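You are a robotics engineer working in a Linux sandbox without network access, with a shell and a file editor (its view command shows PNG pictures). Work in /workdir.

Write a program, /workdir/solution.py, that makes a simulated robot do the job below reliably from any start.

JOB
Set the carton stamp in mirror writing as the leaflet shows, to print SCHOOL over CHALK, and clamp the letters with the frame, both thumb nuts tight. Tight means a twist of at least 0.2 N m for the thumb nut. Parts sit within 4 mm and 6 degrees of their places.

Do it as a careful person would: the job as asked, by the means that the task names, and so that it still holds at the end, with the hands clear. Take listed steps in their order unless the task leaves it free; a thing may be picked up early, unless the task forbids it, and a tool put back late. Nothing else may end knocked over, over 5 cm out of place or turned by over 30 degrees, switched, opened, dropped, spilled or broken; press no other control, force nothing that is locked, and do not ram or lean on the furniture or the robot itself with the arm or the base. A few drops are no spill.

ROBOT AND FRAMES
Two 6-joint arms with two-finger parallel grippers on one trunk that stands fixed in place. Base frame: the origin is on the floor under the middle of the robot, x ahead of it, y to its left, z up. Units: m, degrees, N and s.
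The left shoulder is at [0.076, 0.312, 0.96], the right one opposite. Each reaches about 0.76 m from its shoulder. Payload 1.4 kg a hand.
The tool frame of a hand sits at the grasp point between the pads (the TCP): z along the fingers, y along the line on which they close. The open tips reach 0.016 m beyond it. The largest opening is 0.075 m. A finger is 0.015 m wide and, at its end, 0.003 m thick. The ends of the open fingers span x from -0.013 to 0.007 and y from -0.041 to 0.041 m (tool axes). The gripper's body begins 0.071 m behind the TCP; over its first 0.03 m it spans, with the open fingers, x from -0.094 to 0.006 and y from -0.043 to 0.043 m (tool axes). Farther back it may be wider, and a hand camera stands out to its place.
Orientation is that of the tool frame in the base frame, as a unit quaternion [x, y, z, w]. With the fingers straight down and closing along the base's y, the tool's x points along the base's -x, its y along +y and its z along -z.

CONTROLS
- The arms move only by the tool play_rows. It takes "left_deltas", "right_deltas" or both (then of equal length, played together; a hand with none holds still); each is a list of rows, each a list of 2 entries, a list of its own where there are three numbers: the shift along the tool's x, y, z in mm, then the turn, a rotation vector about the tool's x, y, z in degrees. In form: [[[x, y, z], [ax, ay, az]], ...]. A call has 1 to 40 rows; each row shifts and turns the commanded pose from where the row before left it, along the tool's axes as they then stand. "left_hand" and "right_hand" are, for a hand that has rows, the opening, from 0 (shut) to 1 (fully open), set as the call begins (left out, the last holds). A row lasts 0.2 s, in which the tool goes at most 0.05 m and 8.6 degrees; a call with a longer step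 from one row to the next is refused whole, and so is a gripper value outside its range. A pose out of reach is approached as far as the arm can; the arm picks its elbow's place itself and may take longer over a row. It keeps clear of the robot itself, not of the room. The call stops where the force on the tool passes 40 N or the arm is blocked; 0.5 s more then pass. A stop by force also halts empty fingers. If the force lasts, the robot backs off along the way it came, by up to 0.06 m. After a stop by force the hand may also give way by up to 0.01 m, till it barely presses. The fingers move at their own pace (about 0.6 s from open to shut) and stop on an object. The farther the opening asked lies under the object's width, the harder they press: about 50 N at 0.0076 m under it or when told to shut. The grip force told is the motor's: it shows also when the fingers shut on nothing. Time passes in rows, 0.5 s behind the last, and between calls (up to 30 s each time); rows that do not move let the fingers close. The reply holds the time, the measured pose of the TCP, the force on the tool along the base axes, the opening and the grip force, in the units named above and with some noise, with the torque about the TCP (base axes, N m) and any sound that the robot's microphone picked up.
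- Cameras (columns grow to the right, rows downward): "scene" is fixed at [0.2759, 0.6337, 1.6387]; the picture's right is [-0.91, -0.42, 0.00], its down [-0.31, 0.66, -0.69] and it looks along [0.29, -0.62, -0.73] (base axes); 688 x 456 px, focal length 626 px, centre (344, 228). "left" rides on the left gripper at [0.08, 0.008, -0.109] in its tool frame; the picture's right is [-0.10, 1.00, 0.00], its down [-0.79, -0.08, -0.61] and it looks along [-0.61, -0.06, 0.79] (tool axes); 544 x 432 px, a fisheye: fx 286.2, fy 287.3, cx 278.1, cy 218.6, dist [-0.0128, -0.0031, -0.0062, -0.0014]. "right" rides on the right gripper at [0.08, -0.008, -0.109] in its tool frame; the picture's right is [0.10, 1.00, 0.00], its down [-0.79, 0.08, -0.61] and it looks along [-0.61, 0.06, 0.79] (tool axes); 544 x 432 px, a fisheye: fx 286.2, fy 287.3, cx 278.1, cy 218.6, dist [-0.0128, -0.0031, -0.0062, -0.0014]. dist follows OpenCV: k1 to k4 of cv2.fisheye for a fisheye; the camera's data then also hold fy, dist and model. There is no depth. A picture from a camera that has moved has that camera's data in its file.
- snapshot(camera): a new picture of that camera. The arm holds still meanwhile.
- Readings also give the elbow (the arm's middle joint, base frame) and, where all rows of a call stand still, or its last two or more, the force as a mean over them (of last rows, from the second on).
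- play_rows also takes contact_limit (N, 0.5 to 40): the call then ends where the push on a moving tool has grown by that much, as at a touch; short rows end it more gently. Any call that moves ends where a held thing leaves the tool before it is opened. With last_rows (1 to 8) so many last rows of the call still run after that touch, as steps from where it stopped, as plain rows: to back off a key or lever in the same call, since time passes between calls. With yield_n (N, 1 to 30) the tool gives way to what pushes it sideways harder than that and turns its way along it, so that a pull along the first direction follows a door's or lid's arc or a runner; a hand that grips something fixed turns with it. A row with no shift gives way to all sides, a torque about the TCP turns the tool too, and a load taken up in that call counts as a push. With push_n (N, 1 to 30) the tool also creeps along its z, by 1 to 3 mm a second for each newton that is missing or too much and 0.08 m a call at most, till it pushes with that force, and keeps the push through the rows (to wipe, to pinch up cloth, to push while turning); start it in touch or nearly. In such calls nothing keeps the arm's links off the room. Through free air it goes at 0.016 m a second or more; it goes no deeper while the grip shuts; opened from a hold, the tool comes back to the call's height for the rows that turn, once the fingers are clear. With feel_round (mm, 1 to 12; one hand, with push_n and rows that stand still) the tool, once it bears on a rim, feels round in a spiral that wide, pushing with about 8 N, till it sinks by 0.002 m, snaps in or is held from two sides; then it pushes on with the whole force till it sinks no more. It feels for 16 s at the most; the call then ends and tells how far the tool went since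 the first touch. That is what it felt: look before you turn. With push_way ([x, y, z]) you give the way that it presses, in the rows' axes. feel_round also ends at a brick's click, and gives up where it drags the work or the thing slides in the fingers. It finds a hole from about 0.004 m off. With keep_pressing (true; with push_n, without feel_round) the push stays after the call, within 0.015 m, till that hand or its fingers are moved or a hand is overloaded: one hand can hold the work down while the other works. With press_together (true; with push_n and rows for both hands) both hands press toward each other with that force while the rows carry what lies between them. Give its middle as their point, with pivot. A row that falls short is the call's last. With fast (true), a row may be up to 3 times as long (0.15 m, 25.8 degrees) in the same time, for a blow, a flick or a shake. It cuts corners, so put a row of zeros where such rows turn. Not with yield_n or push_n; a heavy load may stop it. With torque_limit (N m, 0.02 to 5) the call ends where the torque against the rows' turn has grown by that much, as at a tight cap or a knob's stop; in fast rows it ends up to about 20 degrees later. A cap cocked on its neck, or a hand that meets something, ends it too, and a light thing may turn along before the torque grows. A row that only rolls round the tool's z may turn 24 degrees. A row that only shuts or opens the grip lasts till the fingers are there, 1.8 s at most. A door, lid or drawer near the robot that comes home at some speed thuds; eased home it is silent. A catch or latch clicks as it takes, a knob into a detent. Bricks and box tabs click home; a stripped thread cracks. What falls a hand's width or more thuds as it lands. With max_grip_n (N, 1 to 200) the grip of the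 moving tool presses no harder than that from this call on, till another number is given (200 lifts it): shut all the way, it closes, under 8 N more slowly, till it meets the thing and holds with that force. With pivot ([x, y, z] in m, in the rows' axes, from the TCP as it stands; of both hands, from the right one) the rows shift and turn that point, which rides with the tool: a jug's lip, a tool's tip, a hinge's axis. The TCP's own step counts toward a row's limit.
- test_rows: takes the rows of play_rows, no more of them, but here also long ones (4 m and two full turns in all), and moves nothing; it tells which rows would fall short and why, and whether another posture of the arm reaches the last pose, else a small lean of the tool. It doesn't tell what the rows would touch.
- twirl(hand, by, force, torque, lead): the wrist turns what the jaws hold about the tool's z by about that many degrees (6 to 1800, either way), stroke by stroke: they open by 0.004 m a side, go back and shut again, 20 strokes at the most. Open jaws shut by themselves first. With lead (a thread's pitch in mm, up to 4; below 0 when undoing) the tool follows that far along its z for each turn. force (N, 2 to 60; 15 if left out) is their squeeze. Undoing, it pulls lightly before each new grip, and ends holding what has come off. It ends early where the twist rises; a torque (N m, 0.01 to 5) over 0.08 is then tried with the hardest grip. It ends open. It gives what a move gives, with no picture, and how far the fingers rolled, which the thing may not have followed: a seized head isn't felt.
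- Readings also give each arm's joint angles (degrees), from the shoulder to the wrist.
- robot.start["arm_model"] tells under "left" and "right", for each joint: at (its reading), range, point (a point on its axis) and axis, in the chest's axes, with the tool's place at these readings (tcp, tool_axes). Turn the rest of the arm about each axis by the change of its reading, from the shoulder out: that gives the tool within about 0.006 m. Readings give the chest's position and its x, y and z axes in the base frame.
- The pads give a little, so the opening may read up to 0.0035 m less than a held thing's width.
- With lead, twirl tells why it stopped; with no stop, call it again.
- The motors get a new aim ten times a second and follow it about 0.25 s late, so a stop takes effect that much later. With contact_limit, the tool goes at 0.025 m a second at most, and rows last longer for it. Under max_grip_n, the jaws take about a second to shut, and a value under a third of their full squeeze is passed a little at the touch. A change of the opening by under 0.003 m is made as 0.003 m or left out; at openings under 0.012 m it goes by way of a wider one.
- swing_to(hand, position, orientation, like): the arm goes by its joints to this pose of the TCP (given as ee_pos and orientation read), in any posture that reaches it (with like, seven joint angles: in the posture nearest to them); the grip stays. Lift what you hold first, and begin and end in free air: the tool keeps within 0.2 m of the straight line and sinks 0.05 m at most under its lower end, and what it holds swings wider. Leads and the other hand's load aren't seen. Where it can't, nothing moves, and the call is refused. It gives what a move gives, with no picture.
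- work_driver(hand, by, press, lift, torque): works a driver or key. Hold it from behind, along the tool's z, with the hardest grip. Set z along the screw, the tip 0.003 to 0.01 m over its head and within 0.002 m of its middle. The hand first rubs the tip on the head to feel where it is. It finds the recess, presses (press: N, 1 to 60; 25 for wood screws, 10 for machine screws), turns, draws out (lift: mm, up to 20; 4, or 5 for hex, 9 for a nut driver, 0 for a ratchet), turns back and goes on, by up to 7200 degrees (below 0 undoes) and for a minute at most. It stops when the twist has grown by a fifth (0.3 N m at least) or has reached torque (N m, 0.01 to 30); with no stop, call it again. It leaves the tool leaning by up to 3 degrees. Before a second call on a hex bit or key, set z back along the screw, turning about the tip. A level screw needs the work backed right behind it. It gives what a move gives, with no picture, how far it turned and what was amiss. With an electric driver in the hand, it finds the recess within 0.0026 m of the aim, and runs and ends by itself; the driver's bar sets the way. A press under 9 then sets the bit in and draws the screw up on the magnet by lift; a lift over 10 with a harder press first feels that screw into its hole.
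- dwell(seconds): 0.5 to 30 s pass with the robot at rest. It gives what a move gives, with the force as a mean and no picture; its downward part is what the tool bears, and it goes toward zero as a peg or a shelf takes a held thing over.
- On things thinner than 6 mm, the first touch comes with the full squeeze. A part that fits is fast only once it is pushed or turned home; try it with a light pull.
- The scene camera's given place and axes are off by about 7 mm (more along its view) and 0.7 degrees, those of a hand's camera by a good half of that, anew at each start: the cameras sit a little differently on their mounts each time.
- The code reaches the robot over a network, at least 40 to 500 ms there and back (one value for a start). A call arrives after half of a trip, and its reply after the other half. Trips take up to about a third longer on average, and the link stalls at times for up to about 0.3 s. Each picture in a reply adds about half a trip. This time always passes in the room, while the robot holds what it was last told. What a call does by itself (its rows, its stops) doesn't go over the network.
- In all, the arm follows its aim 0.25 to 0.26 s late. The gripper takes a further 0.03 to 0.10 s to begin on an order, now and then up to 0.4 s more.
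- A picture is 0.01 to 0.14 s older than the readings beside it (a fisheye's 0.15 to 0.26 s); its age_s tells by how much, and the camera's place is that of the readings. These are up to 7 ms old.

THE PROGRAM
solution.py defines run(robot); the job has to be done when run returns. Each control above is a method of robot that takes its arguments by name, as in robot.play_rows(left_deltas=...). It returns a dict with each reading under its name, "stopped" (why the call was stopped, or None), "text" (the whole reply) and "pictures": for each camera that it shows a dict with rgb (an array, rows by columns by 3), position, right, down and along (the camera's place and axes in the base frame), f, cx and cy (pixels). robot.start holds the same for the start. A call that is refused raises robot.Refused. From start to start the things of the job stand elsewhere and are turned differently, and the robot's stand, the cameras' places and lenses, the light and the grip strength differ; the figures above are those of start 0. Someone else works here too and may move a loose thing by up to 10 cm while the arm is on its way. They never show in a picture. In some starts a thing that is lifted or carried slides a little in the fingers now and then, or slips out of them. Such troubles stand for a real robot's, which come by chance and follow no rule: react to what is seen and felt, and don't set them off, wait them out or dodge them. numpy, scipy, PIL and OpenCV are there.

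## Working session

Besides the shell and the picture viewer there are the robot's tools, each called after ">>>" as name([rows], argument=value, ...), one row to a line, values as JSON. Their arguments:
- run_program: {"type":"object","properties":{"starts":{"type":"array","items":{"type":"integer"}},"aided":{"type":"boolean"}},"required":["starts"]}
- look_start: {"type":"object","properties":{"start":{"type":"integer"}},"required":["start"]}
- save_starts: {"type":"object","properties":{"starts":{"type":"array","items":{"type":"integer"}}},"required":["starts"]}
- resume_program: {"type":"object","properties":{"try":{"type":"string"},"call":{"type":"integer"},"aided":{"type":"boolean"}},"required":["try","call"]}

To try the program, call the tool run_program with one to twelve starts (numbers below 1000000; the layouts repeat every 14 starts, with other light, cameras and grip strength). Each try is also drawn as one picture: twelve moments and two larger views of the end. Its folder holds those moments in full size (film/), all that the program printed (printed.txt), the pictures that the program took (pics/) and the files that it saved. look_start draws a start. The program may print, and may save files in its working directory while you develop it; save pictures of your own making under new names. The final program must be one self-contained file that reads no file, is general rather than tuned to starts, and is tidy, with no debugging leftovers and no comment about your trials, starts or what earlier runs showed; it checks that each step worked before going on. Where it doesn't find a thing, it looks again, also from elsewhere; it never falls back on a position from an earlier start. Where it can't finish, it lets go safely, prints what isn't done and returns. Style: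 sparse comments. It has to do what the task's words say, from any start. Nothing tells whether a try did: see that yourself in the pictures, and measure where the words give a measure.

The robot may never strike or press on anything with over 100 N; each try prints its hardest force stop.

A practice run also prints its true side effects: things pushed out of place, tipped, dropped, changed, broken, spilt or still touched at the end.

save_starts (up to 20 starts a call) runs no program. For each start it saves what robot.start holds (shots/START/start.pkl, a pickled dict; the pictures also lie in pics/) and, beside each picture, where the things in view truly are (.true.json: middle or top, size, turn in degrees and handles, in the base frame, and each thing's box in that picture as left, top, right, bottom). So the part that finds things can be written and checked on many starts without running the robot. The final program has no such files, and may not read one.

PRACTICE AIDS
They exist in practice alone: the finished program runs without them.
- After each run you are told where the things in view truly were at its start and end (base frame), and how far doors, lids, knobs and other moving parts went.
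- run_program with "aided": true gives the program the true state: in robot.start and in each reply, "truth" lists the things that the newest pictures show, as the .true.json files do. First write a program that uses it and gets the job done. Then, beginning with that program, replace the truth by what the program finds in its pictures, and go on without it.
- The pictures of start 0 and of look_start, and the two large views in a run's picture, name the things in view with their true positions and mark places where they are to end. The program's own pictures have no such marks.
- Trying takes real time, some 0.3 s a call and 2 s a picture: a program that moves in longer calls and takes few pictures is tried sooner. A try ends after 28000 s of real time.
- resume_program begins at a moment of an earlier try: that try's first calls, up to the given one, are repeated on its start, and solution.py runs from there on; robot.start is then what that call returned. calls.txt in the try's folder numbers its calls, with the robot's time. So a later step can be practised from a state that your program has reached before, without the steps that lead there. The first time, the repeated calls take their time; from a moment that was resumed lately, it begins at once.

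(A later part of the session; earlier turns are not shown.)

View /workdir/tmp/m0.png

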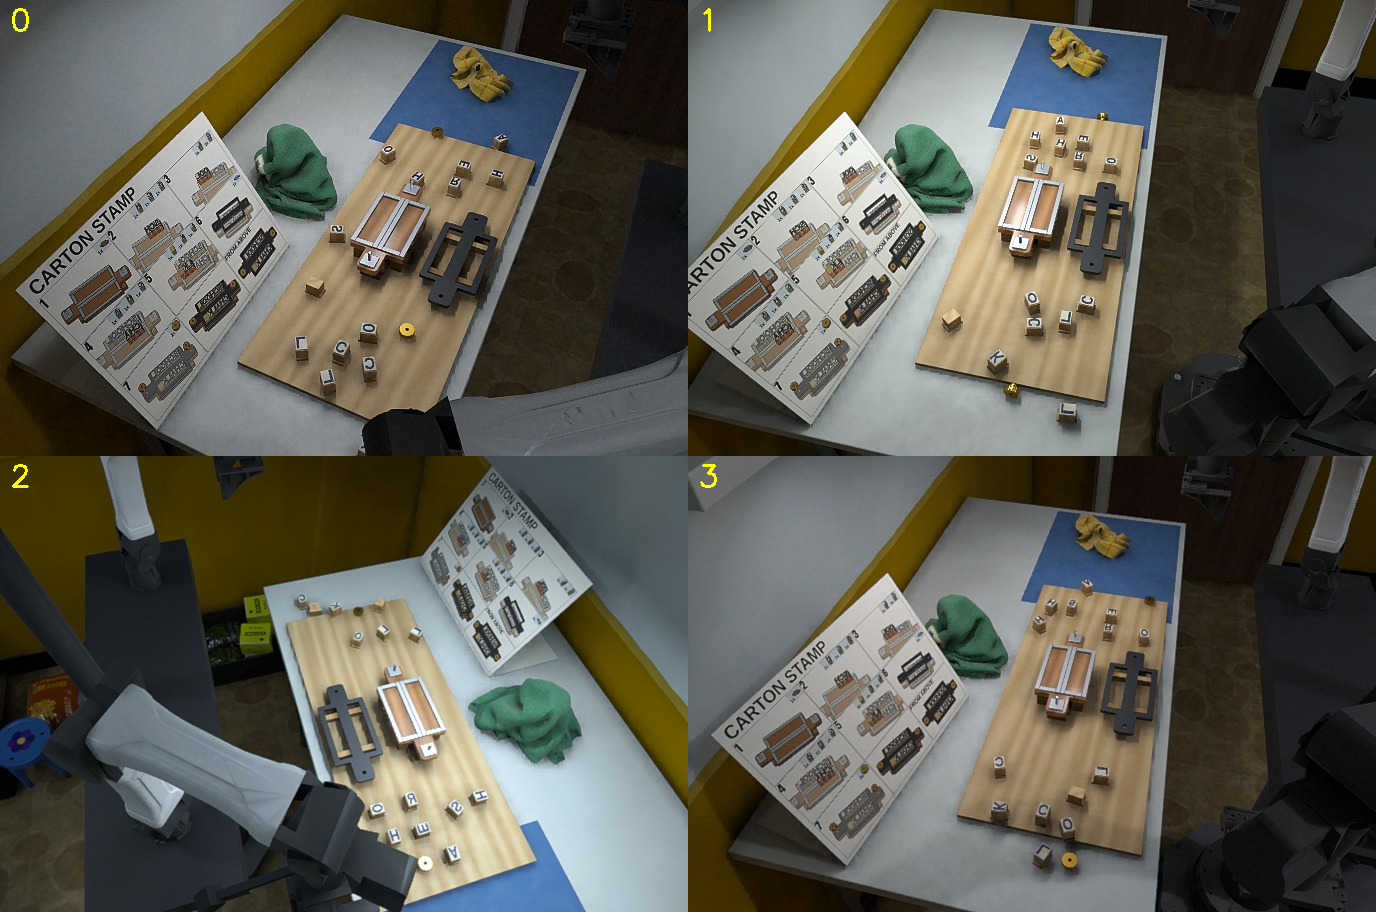

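View /workdir/tmp/m1.png

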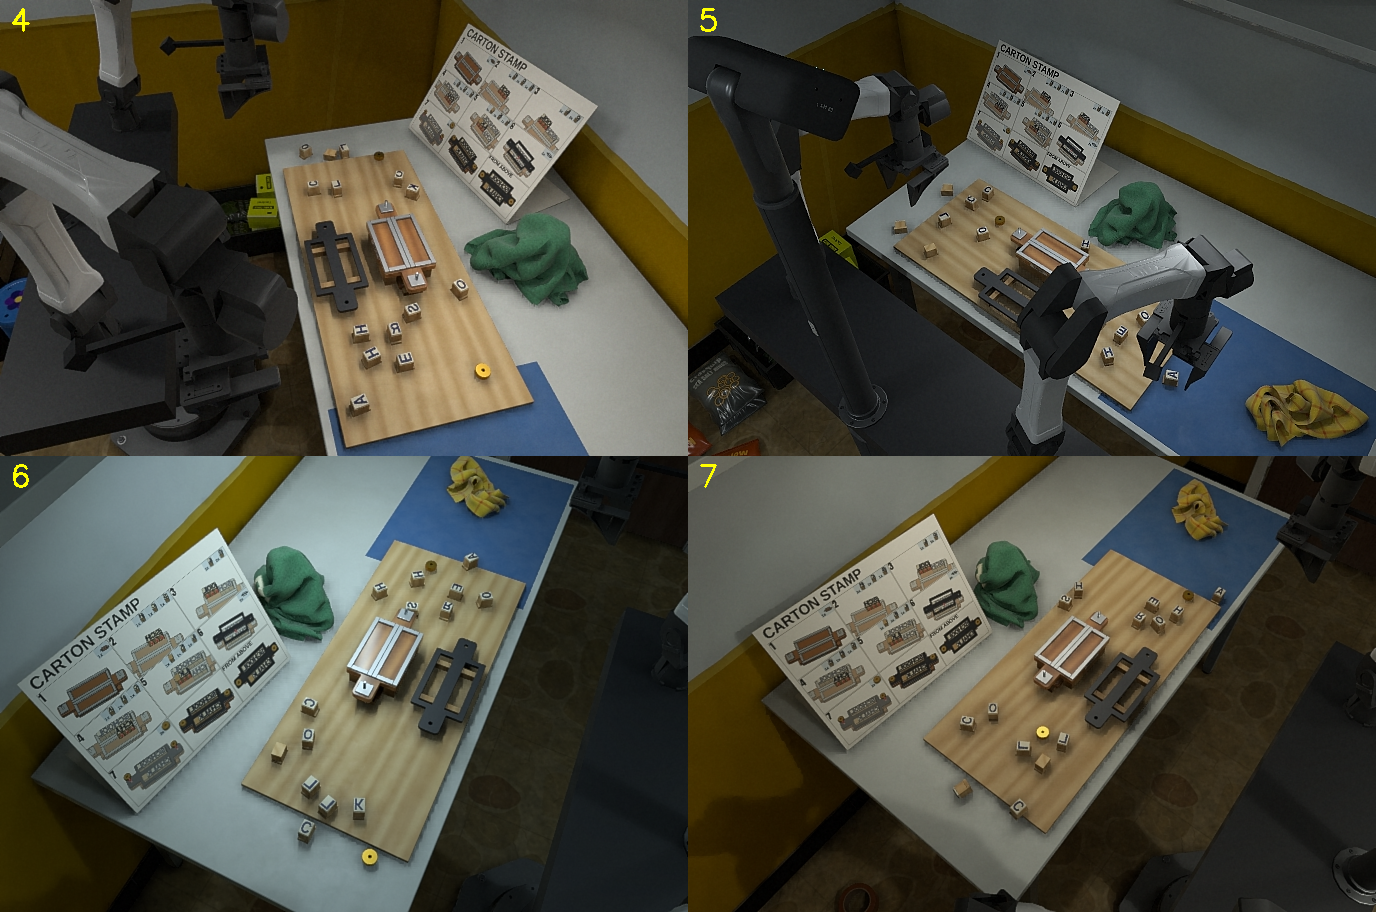

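View /workdir/tmp/m2.png

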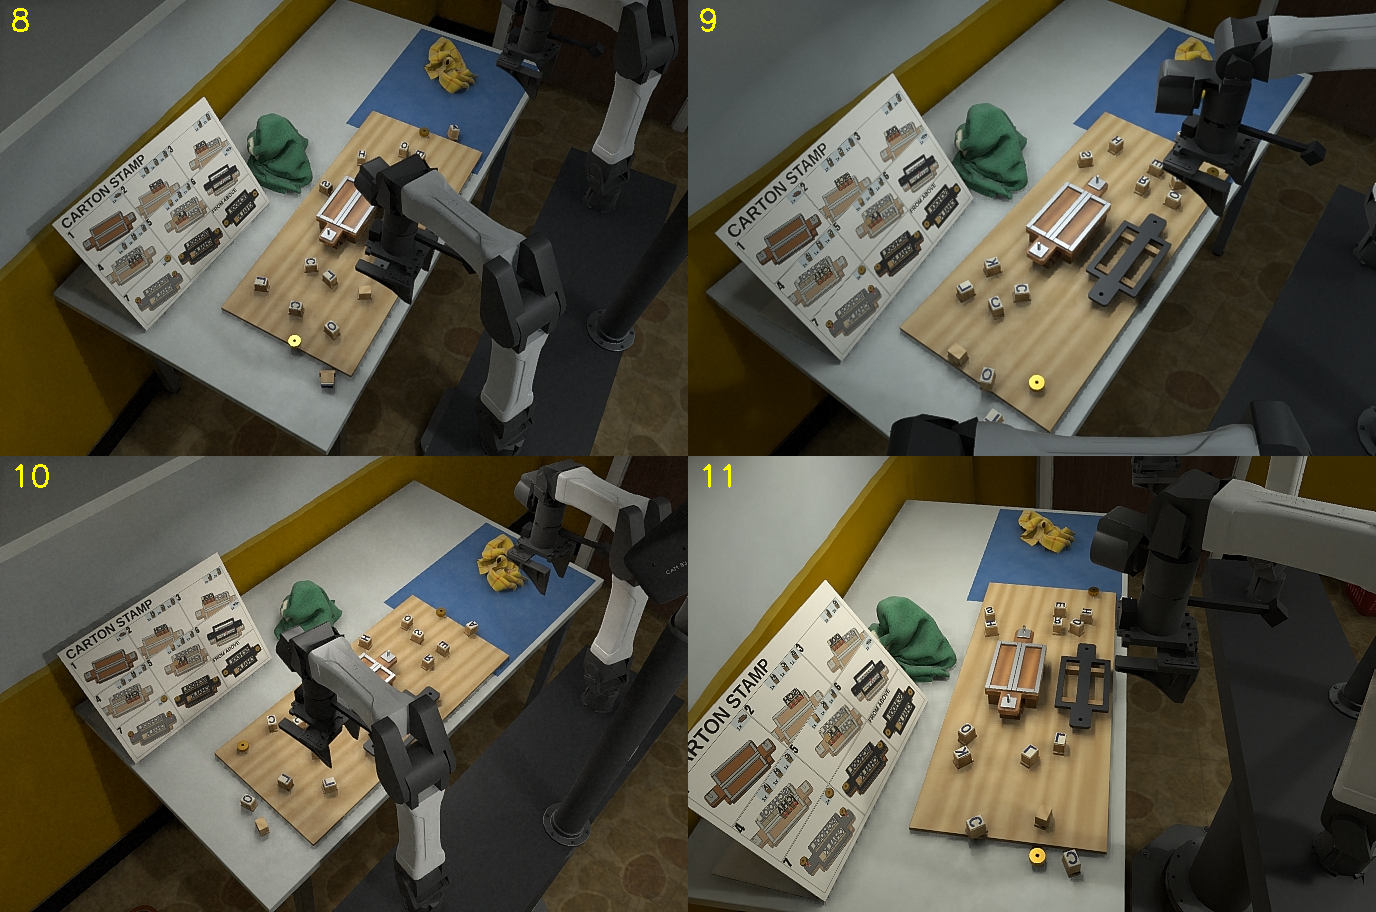

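View /workdir/tmp/m3.png

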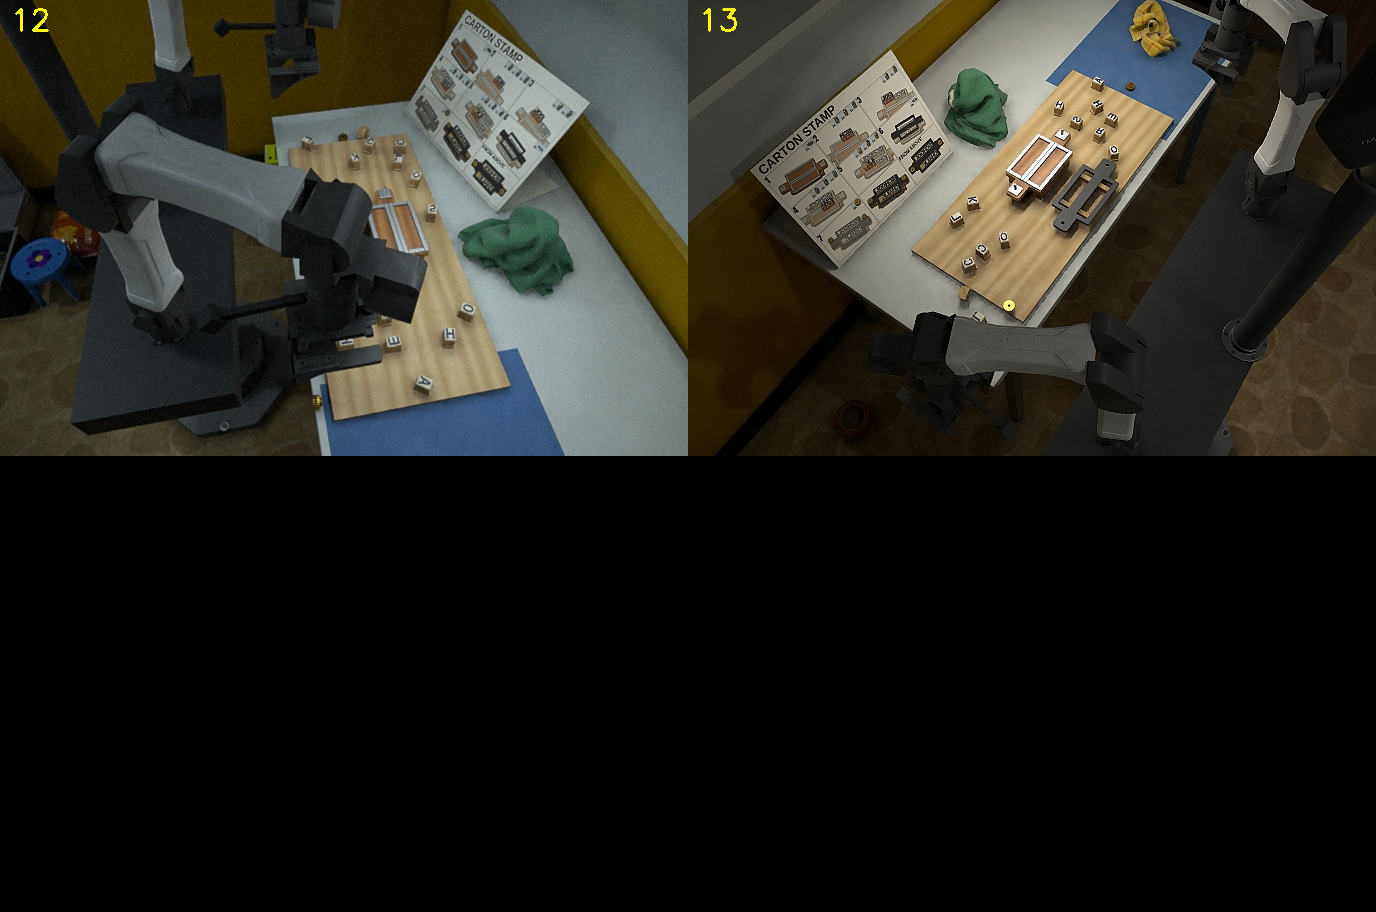

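```bash
cd /workdir; cat > tmp/z.py <<'E'
import sys,cv2
f,x0,y0,x1,y1,s=sys.argv[1],*map(int,sys.argv[2:7])
im=cv2.imread(f)[y0:y1,x0:x1]
cv2.imwrite(sys.argv[7] if len(sys.argv)>7 else 'tmp/z.png',cv2.resize(im,None,fx=s,fy=s,interpolation=cv2.INTER_CUBIC))
E
python3 - <<'E'
import cv2,numpy as np
im=cv2.imread('shots/0/pics/000_scene.png')
src=np.float32([[16,288],[204,112],[289,240],[156,430]])
dst=np.float32([[0,0],[1400,0],[1400,1050],[0,1050]])
cv2.imwrite('tmp/leaf.png',cv2.warpPerspective(im,cv2.getPerspectiveTransform(src,dst),(1400,1050),flags=cv2.INTER_CUBIC))
E
python3 tmp/z.py shots/0/pics/000_scene.png 320 140 520 340 5
```

```text
(no output)
```

View /workdir/tmp/leaf.png

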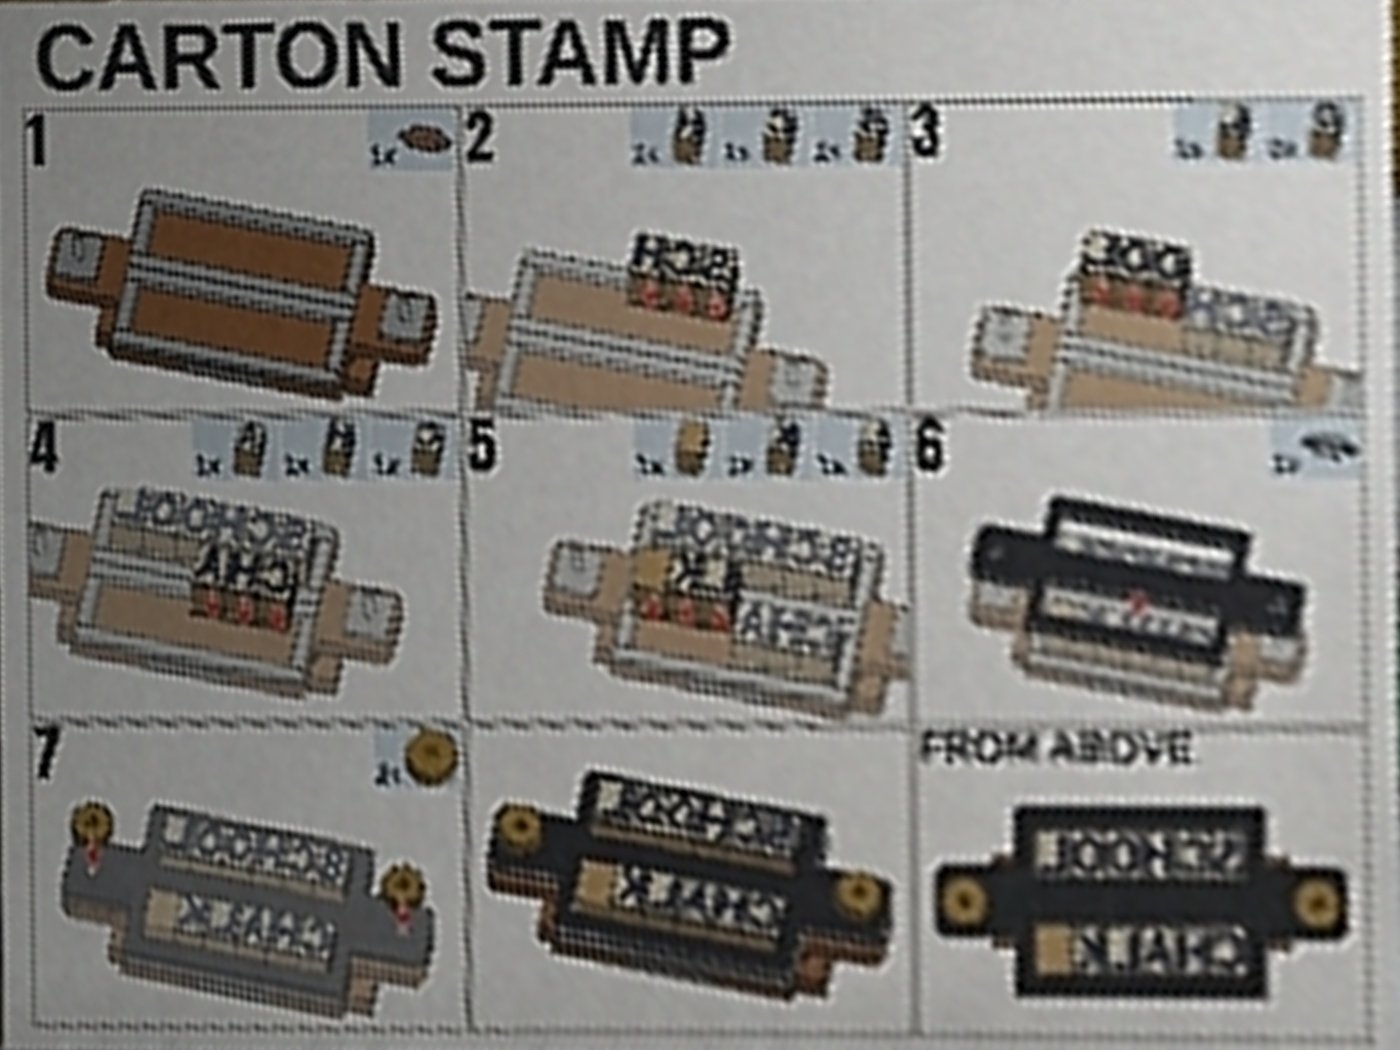

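View /workdir/tmp/z.png

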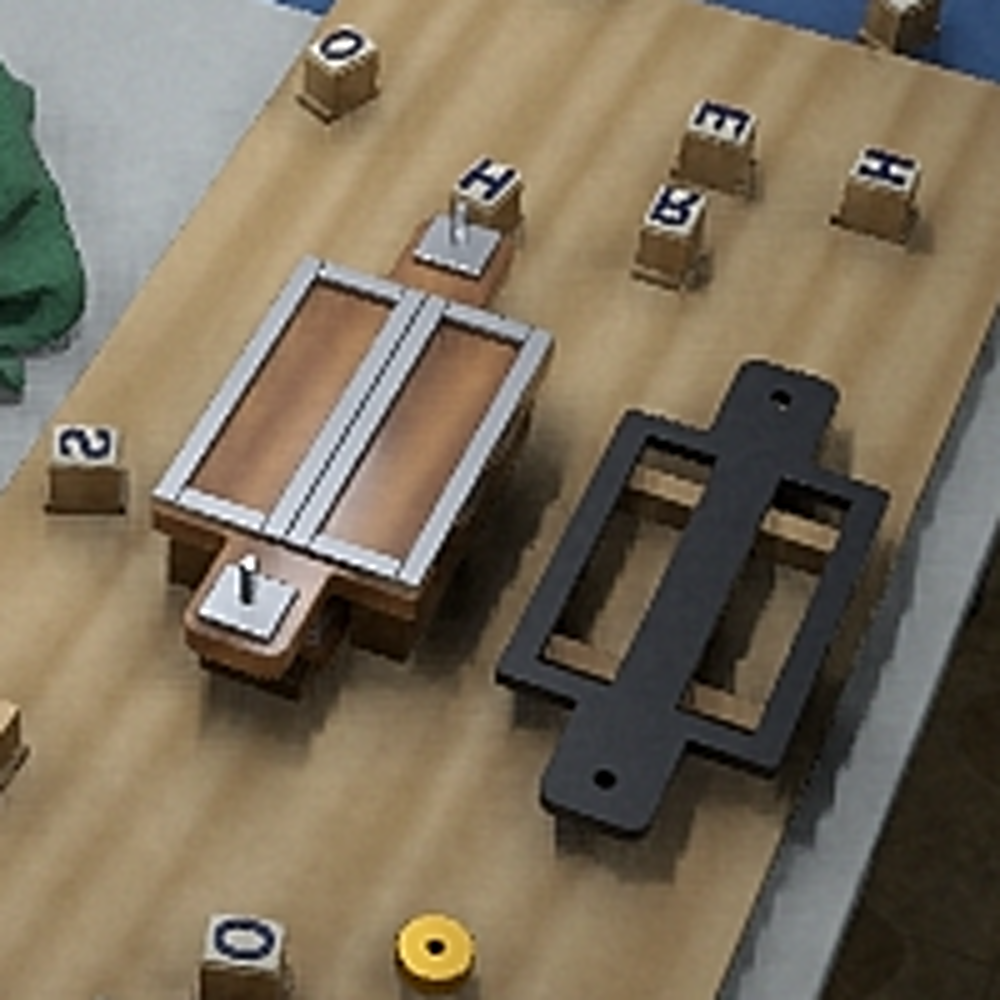

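```bash
cd /workdir; cat > solution.py <<'E'
import numpy as np, pickle, time
from scipy.spatial.transform import Rotation as Rot

def pose(r, h):
    T=np.eye(4); T[:3,:3]=Rot.from_quat(r[h+'_orientation']).as_matrix(); T[:3,3]=r[h+'_ee_pos']; return T
def tool(p,yaw=0,pitch=0,roll=0):
    T=np.eye(4); T[:3,3]=p
    T[:3,:3]=(Rot.from_euler('z',yaw,degrees=True)*Rot.from_euler('y',180-pitch,degrees=True)*Rot.from_euler('x',roll,degrees=True)).as_matrix(); return T
def rows(A,B,step=0.03,ang=6):
    rv=Rot.from_matrix(A[:3,:3].T@B[:3,:3]).as_rotvec()
    n=max(1,int(np.ceil(max(np.linalg.norm(B[:3,3]-A[:3,3])/step,np.degrees(np.linalg.norm(rv))/ang))))
    out=[];R=A[:3,:3]
    for i in range(n):
        out.append([list(map(float,R.T@(B[:3,3]-A[:3,3])/n*1000)),list(map(float,np.degrees(rv)/n))])
        R=R@Rot.from_rotvec(rv/n).as_matrix()
    return out
def run(robot):
    log=[]
    h='right'
    C=pose(robot.start,h)
    print(dir(robot))
    print(robot.start.get('truth'))
    def go(B,**k):
        nonlocal C
        t=time.time()
        r=robot.play_rows(**{h+'_deltas':rows(C,B)},**k); C=B
        M=pose(r,h)
        print('goal',B[:3,3],'err mm',np.round((M[:3,3]-B[:3,3])*1000,1),np.round(Rot.from_matrix(M[:3,:3]@B[:3,:3].T).as_rotvec(degrees=True),2),list(r['pictures']),r['stopped'],round(time.time()-t,2),r['time_s'])
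        log.append(r)
        return r
    def snap(c):
        t=time.time(); r=robot.snapshot(camera=c); log.append(r); print('snap',time.time()-t,r['time_s']); return r
    r=go(tool([0.45,-0.3,0.93],0,10)); print(r['text']); print(r.keys())
    r=snap(h); print(r['text'])
    go(tool([0.45,-0.3,0.93],0,10))
    go(tool([0.45,-0.3,0.93],0,10))
    go(tool([0.50,-0.33,0.82],0,10)); snap(h)
    go(tool([0.50,-0.33,0.90],0,10))
    go(tool([0.55,-0.12,0.88],0,20)); snap(h)
    go(tool([0.53,-0.12,0.84],0,20)); snap(h)
    go(tool([0.53,-0.2,0.85],0,20)); snap(h)
    go(tool([0.53,-0.16,0.86],80,20)); snap(h)
    go(tool([0.43,-0.14,0.86],80,0)); snap(h)
    go(tool([0.43,-0.14,0.86],80,0),right_hand=0.4); snap(h)
    go(tool([0.43,-0.14,0.86],80,0),right_hand=0.0); snap(h); snap('scene')
    r=robot.test_rows(right_deltas=rows(C,tool([0.605,-0.07,0.82],90,0))); print(r)
    pickle.dump(log,open('log.pkl','wb'))
E
```

```text
(no output)
```

>>> run_program(starts=[0], aided=true)

```text
start 0: the program crashed; ended at 3 s after 2 calls; force stops 0; side effects: none; picture: runs/003_start0/film.png
truly, at the start (base frame, m): letter s block middle [0.649, -0.081, 0.766], turned -67.0 degrees; letter c block middle [0.529, 0.15, 0.766], turned 1.0 degrees; letter h block middle [0.565, -0.284, 0.766], turned -12.0 degrees; letter o block middle [0.504, 0.098, 0.766], turned -75.0 degrees; letter o block middle [0.652, -0.338, 0.766], turned -26.0 degrees; letter l block middle [0.591, 0.17, 0.766], turned 32.0 degrees; letter c block middle [0.476, 0.158, 0.766], turned -147.0 degrees; letter h block middle [0.42, -0.36, 0.766], turned -90.0 degrees; letter a block middle [0.446, -0.493, 0.755], turned -32.0 degrees; letter l block middle [0.525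, 0.207, 0.766], turned -141.0 degrees; letter k block middle [0.423, 0.279, 0.755], turned -98.0 degrees; blank block middle [0.629, 0.049, 0.764], turned -92.0 degrees; clamp frame middle [0.42, -0.12, 0.771], turned -90.0 degrees; thumb nut middle [0.449, 0.064, 0.758], turned -157.0 degrees; thumb nut middle [0.584, -0.463, 0.758], turned 155.0 degrees; letter e block middle [0.49, -0.36, 0.766], turned -90.0 degrees
truly, at the end (base frame, m): letter s block middle [0.649, -0.081, 0.766], turned -67.0 degrees; letter c block middle [0.529, 0.15, 0.766], turned 1.0 degrees; letter h block middle [0.565, -0.284, 0.766], turned -12.0 degrees; letter o block middle [0.504, 0.098, 0.766], turned -75.0 degrees; letter o block middle [0.652, -0.338, 0.766], turned -26.0 degrees; letter l block middle [0.591, 0.17, 0.766], turned 32.0 degrees; letter c block middle [0.476, 0.158, 0.766], turned -147.0 degrees; letter h block middle [0.42, -0.36, 0.766], turned -90.0 degrees; letter a block middle [0.446, -0.493, 0.755], turned -32.0 degrees; letter l block middle [0.525, 0.207, 0.766], turned -141.0 degrees; letter k block middle [0.423, 0.279, 0.755], turned -98.0 degrees; blank block middle [0.629, 0.049, 0.764], turned -92.0 degrees; clamp frame middle [0.42, -0.12, 0.771], turned -90.0 degrees; thumb nut middle [0.449, 0.064, 0.758], turned -157.0 degrees; thumb nut middle [0.584, -0.463, 0.758], turned 155.0 degrees; letter r block middle [0.49, -0.3, 0.766], turned 0.0 degrees
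-92.0, 'tilt': 0, 'foot_top_z': [0.751, 0.777]}, {'name': 'clamp frame', 'centre': [0.42, -0.12, 0.771], 'size': [0.236, 0.104, 0.008], 'yaw': -90.0, 'tilt': 0, 'foot_top_z': [0.767, 0.775]}, {'name': 'thumb nut', 'centre': [0.449, 0.064, 0.758], 'size': [0.026, 0.026, 0.015], 'yaw': -157.0, 'tilt': 0, 'foot_top_z': [0.751, 0.766]}, {'name': 'thumb nut', 'centre': [0.584, -0.463, 0.758], 'size': [0.026, 0.026, 0.015], 'yaw': 155.0, 'tilt': 0, 'foot_top_z': [0.751, 0.766]}, {'name': 'letter e block', 'centre': [0.49, -0.36, 0.766], 'size': [0.02, 0.032, 0.031], 'yaw': -90.0, 'tilt': 0, 'foot_top_z': [0.751, 0.782]}]
goal [ 0.45 -0.3   0.93] err mm [-3.1 -1.5  1. ] [ 0.35  0.02 -0.08] [] None 1.77 2.5
time_s: 2.5
left_ee_pos: [0.2562, 0.4724, 0.9915]
left_orientation: [0.0, 1.0, 0.005, 0.0]
left_force: [0.0, 0.2, 0.7]
left_moment: [0.03, 0.01, 0.01]
left_grip_width: 0.0751
left_gripper_force: 0.1
left_joint angles: [-35.4, 4.8, 0.0, 97.0, 77.9, 90.5, -35.4]
left_elbow: [0.0939, 0.3241, 1.2231]
right_ee_pos: [0.4469, -0.3015, 0.931]
right_orientation: [0.001, 0.996, 0.003, 0.087]
right_force: [-5.4, -0.3, -1.7]
right_moment: [0.03, 0.05, 0.07]
right_grip_width: 0.0751
right_gripper_force: 0.1
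right_joint angles: [-0.4, 26.4, 0.0, 82.1, 61.5, 89.5, -0.3]
right_elbow: [0.197, -0.301, 1.1969]
right joints allow a turn about the tool's z of: [120.0, -120.0]
chest position: [-0.0, 0.0001, 0.96]
chest axes: [[1.0, 0.0, 0.0], [0.0, 1.0, 0.0], [0.0, 0.0, 1.0]]
dict_keys(['stopped', 'text', 'time_s', 'left_ee_pos', 'left_orientation', 'left_force', 'left_moment', 'left_grip_width', 'left_gripper_force', 'left_joint angles', 'left_elbow', 'right_ee_pos', 'right_orientation', 'right_force', 'right_moment', 'right_grip_width', 'right_gripper_force', 'right_joint angles', 'right_elbow', "right joints allow a turn about the tool's z of", 'chest position', 'chest axes', 'truth', 'pictures'])
Traceback (most recent call last):
  File "solution.py", line 34, in run
    r=snap(h); print(r['text'])
  File "solution.py", line 32, in snap
    t=time.time(); r=robot.snapshot(camera=c); log.append(r); print('snap',time.time()-t,r['time_s']); return r
                                                                                         ~^^^^^^^^^^
KeyError: 'time_s'
```

```bash
cd /workdir; sed -i "s/print('snap',time.time()-t,r\['time_s'\])/print('snap',time.time()-t,list(r))/" solution.py; sed -i "/robot.start.get/d" solution.py
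```

```text
(no output)
```

>>> run_program(starts=[0], aided=true)

```text
start 0: the program ran to its end; ended at 26 s after 23 calls; force stops 0; side effects: none; picture: runs/004_start0/film.png
truly, at the start (base frame, m): letter s block middle [0.649, -0.081, 0.766], turned -67.0 degrees; letter c block middle [0.529, 0.15, 0.766], turned 1.0 degrees; letter h block middle [0.565, -0.284, 0.766], turned -12.0 degrees; letter o block middle [0.504, 0.098, 0.766], turned -75.0 degrees; letter o block middle [0.652, -0.338, 0.766], turned -26.0 degrees; letter l block middle [0.591, 0.17, 0.766], turned 32.0 degrees; letter c block middle [0.476, 0.158, 0.766], turned -147.0 degrees; letter h block middle [0.42, -0.36, 0.766], turned -90.0 degrees; letter a block middle [0.446, -0.493, 0.755], turned -32.0 degrees; letter l block middle [0.525, 0.207, 0.766], turned -141.0 degrees; letter k block middle [0.423, 0.279, 0.755], turned -98.0 degrees; blank block middle [0.629, 0.049, 0.764], turned -92.0 degrees; clamp frame middle [0.42, -0.12, 0.771], turned -90.0 degrees; thumb nut middle [0.449, 0.064, 0.758], turned -157.0 degrees; thumb nut middle [0.584, -0.463, 0.758], turned 155.0 degrees; letter e block middle [0.49, -0.36, 0.766], turned -90.0 degrees
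truly, at the end (base frame, m): letter s block middle [0.649, -0.081, 0.766], turned -67.0 degrees; letter c block middle [0.529, 0.15, 0.766], turned 1.0 degrees; letter h block middle [0.565, -0.284, 0.766], turned -12.0 degrees; letter o block middle [0.504, 0.098, 0.766], turned -75.0 degrees; letter o block middle [0.652, -0.338, 0.766], turned -26.0 degrees; letter l block middle [0.591, 0.17, 0.766], turned 32.0 degrees; letter c block middle [0.476, 0.158, 0.766], turned -147.0 degrees; letter h block middle [0.42, -0.36, 0.766], turned -90.0 degrees; letter a block middle [0.446, -0.493, 0.755], turned -32.0 degrees; letter l block middle [0.525, 0.207, 0.766], turned -141.0 degrees; letter k block middle [0.423, 0.279, 0.755], turned -98.0 degrees; blank block middle [0.629, 0.049, 0.764], turned -92.0 degrees; clamp frame middle [0.42, -0.12, 0.771], turned -90.0 degrees; thumb nut middle [0.449, 0.064, 0.758], turned -157.0 degrees; thumb nut middle [0.584, -0.463, 0.758], turned 155.0 degrees; stamp kit board middle [0.52, -0.12, 0.762], turned -90.0 degrees
.01 m and 0.0 degrees; no clear posture reaches the last pose from here; it does with the tool turned by [0.0, -30.0, 0.0] degrees about the base axes)', 'truth': [{'name': 'letter s block', 'centre': [0.649, -0.081, 0.766], 'size': [0.02, 0.032, 0.031], 'yaw': -67.0, 'tilt': 0, 'foot_top_z': [0.751, 0.782]}, {'name': 'letter c block', 'centre': [0.529, 0.15, 0.766], 'size': [0.02, 0.032, 0.031], 'yaw': 1.0, 'tilt': 0, 'foot_top_z': [0.751, 0.782]}, {'name': 'letter h block', 'centre': [0.565, -0.284, 0.766], 'size': [0.02, 0.032, 0.031], 'yaw': -12.0, 'tilt': 0, 'foot_top_z': [0.751, 0.782]}, {'name': 'letter o block', 'centre': [0.504, 0.098, 0.766], 'size': [0.02, 0.032, 0.031], 'yaw': -75.0, 'tilt':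 0, 'foot_top_z': [0.751, 0.782]}, {'name': 'letter o block', 'centre': [0.652, -0.338, 0.766], 'size': [0.02, 0.032, 0.031], 'yaw': -26.0, 'tilt': 0, 'foot_top_z': [0.751, 0.782]}, {'name': 'letter l block', 'centre': [0.591, 0.17, 0.766], 'size': [0.02, 0.032, 0.031], 'yaw': 32.0, 'tilt': 0, 'foot_top_z': [0.751, 0.782]}, {'name': 'letter c block', 'centre': [0.476, 0.158, 0.766], 'size': [0.02, 0.032, 0.031], 'yaw': -147.0, 'tilt': 0, 'foot_top_z': [0.751, 0.782]}, {'name': 'letter h block', 'centre': [0.42, -0.36, 0.766], 'size': [0.02, 0.032, 0.031], 'yaw': -90.0, 'tilt': 0, 'foot_top_z': [0.751, 0.782]}, {'name': 'letter a block', 'centre': [0.446, -0.493, 0.755], 'size': [0.02, 0.032, 0.031], 'yaw': -32.0, 'tilt': 0, 'foot_top_z': [0.74, 0.771]}, {'name': 'letter l block', 'centre': [0.525, 0.207, 0.766], 'size': [0.02, 0.032, 0.031], 'yaw': -141.0, 'tilt': 0, 'foot_top_z': [0.751, 0.782]}, {'name': 'letter k block', 'centre': [0.423, 0.279, 0.755], 'size': [0.02, 0.032, 0.031], 'yaw': -98.0, 'tilt': 0, 'foot_top_z': [0.74, 0.771]}, {'name': 'blank block', 'centre': [0.629, 0.049, 0.764], 'size': [0.02, 0.032, 0.026], 'yaw': -92.0, 'tilt': 0, 'foot_top_z': [0.751, 0.777]}, {'name': 'clamp frame', 'centre': [0.42, -0.12, 0.771], 'size': [0.236, 0.104, 0.008], 'yaw': -90.0, 'tilt': 0, 'foot_top_z': [0.767, 0.775]}, {'name': 'thumb nut', 'centre': [0.449, 0.064, 0.758], 'size': [0.026, 0.026, 0.015], 'yaw': -157.0, 'tilt': 0, 'foot_top_z': [0.751, 0.766]}, {'name': 'thumb nut', 'centre': [0.584, -0.463, 0.758], 'size': [0.026, 0.026, 0.015], 'yaw': 155.0, 'tilt': 0, 'foot_top_z': [0.751, 0.766]}, {'name': 'stamp kit board', 'centre': [0.52, -0.12, 0.762], 'size': [0.7, 0.32, 0.045], 'yaw': -90.0, 'tilt': 0, 'foot_top_z': [0.74, 0.785]}], 'pictures': {}}
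```

View /workdir/runs/004_start0/film.png

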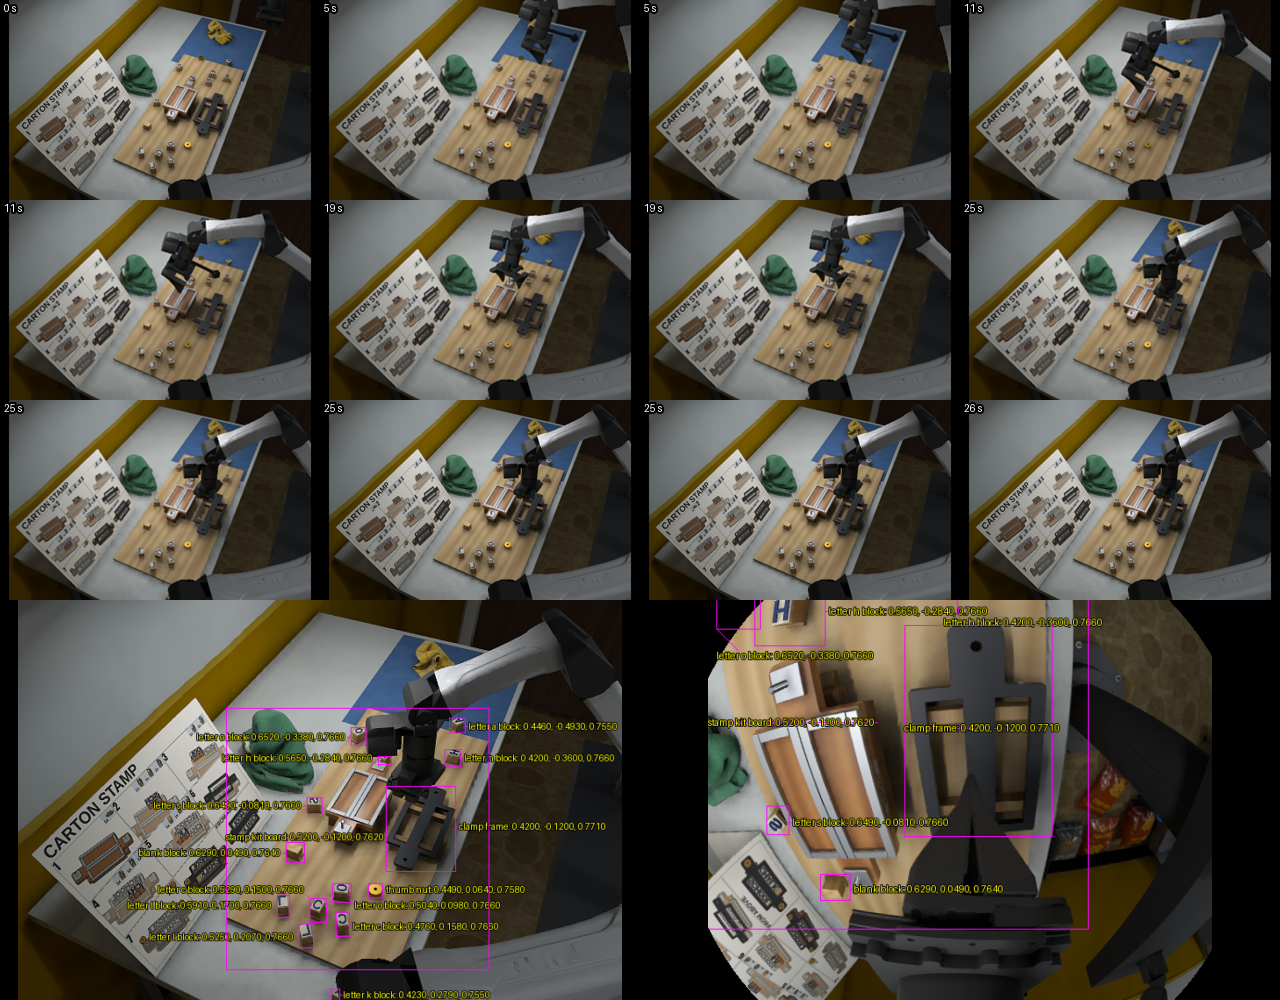

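```bash
cd /workdir; cat > tmp/mont.py <<'E'
import sys,cv2,numpy as np
out,cols,scale=sys.argv[1],int(sys.argv[2]),float(sys.argv[3])
ims=[]
for f in sys.argv[4:]:
    im=cv2.imread(f); im=cv2.resize(im,None,fx=scale,fy=scale,interpolation=cv2.INTER_CUBIC if scale>1 else cv2.INTER_AREA)
    cv2.putText(im,f.split('/')[-1][:-4],(5,16),0,0.5,(0,255,255),1); ims.append(im)
H=max(i.shape[0] for i in ims);W=max(i.shape[1] for i in ims)
ims=[cv2.copyMakeBorder(i,0,H-i.shape[0],0,W-i.shape[1],0) for i in ims]
while len(ims)%cols: ims.append(np.zeros_like(ims[0]))
cv2.imwrite(out,np.vstack([np.hstack(ims[i:i+cols]) for i in range(0,len(ims),cols)]))
E
P=runs/004_start0/pics; python3 tmp/mont.py tmp/a.png 2 1.6 $P/002_right.png $P/007_right.png $P/011_right.png $P/013_right.png;  python3 tmp/mont.py tmp/b.png 2 1.6 $P/015_right.png $P/018_right.png $P/020_right.png $P/022_right.png
```

```text
(no output)
```

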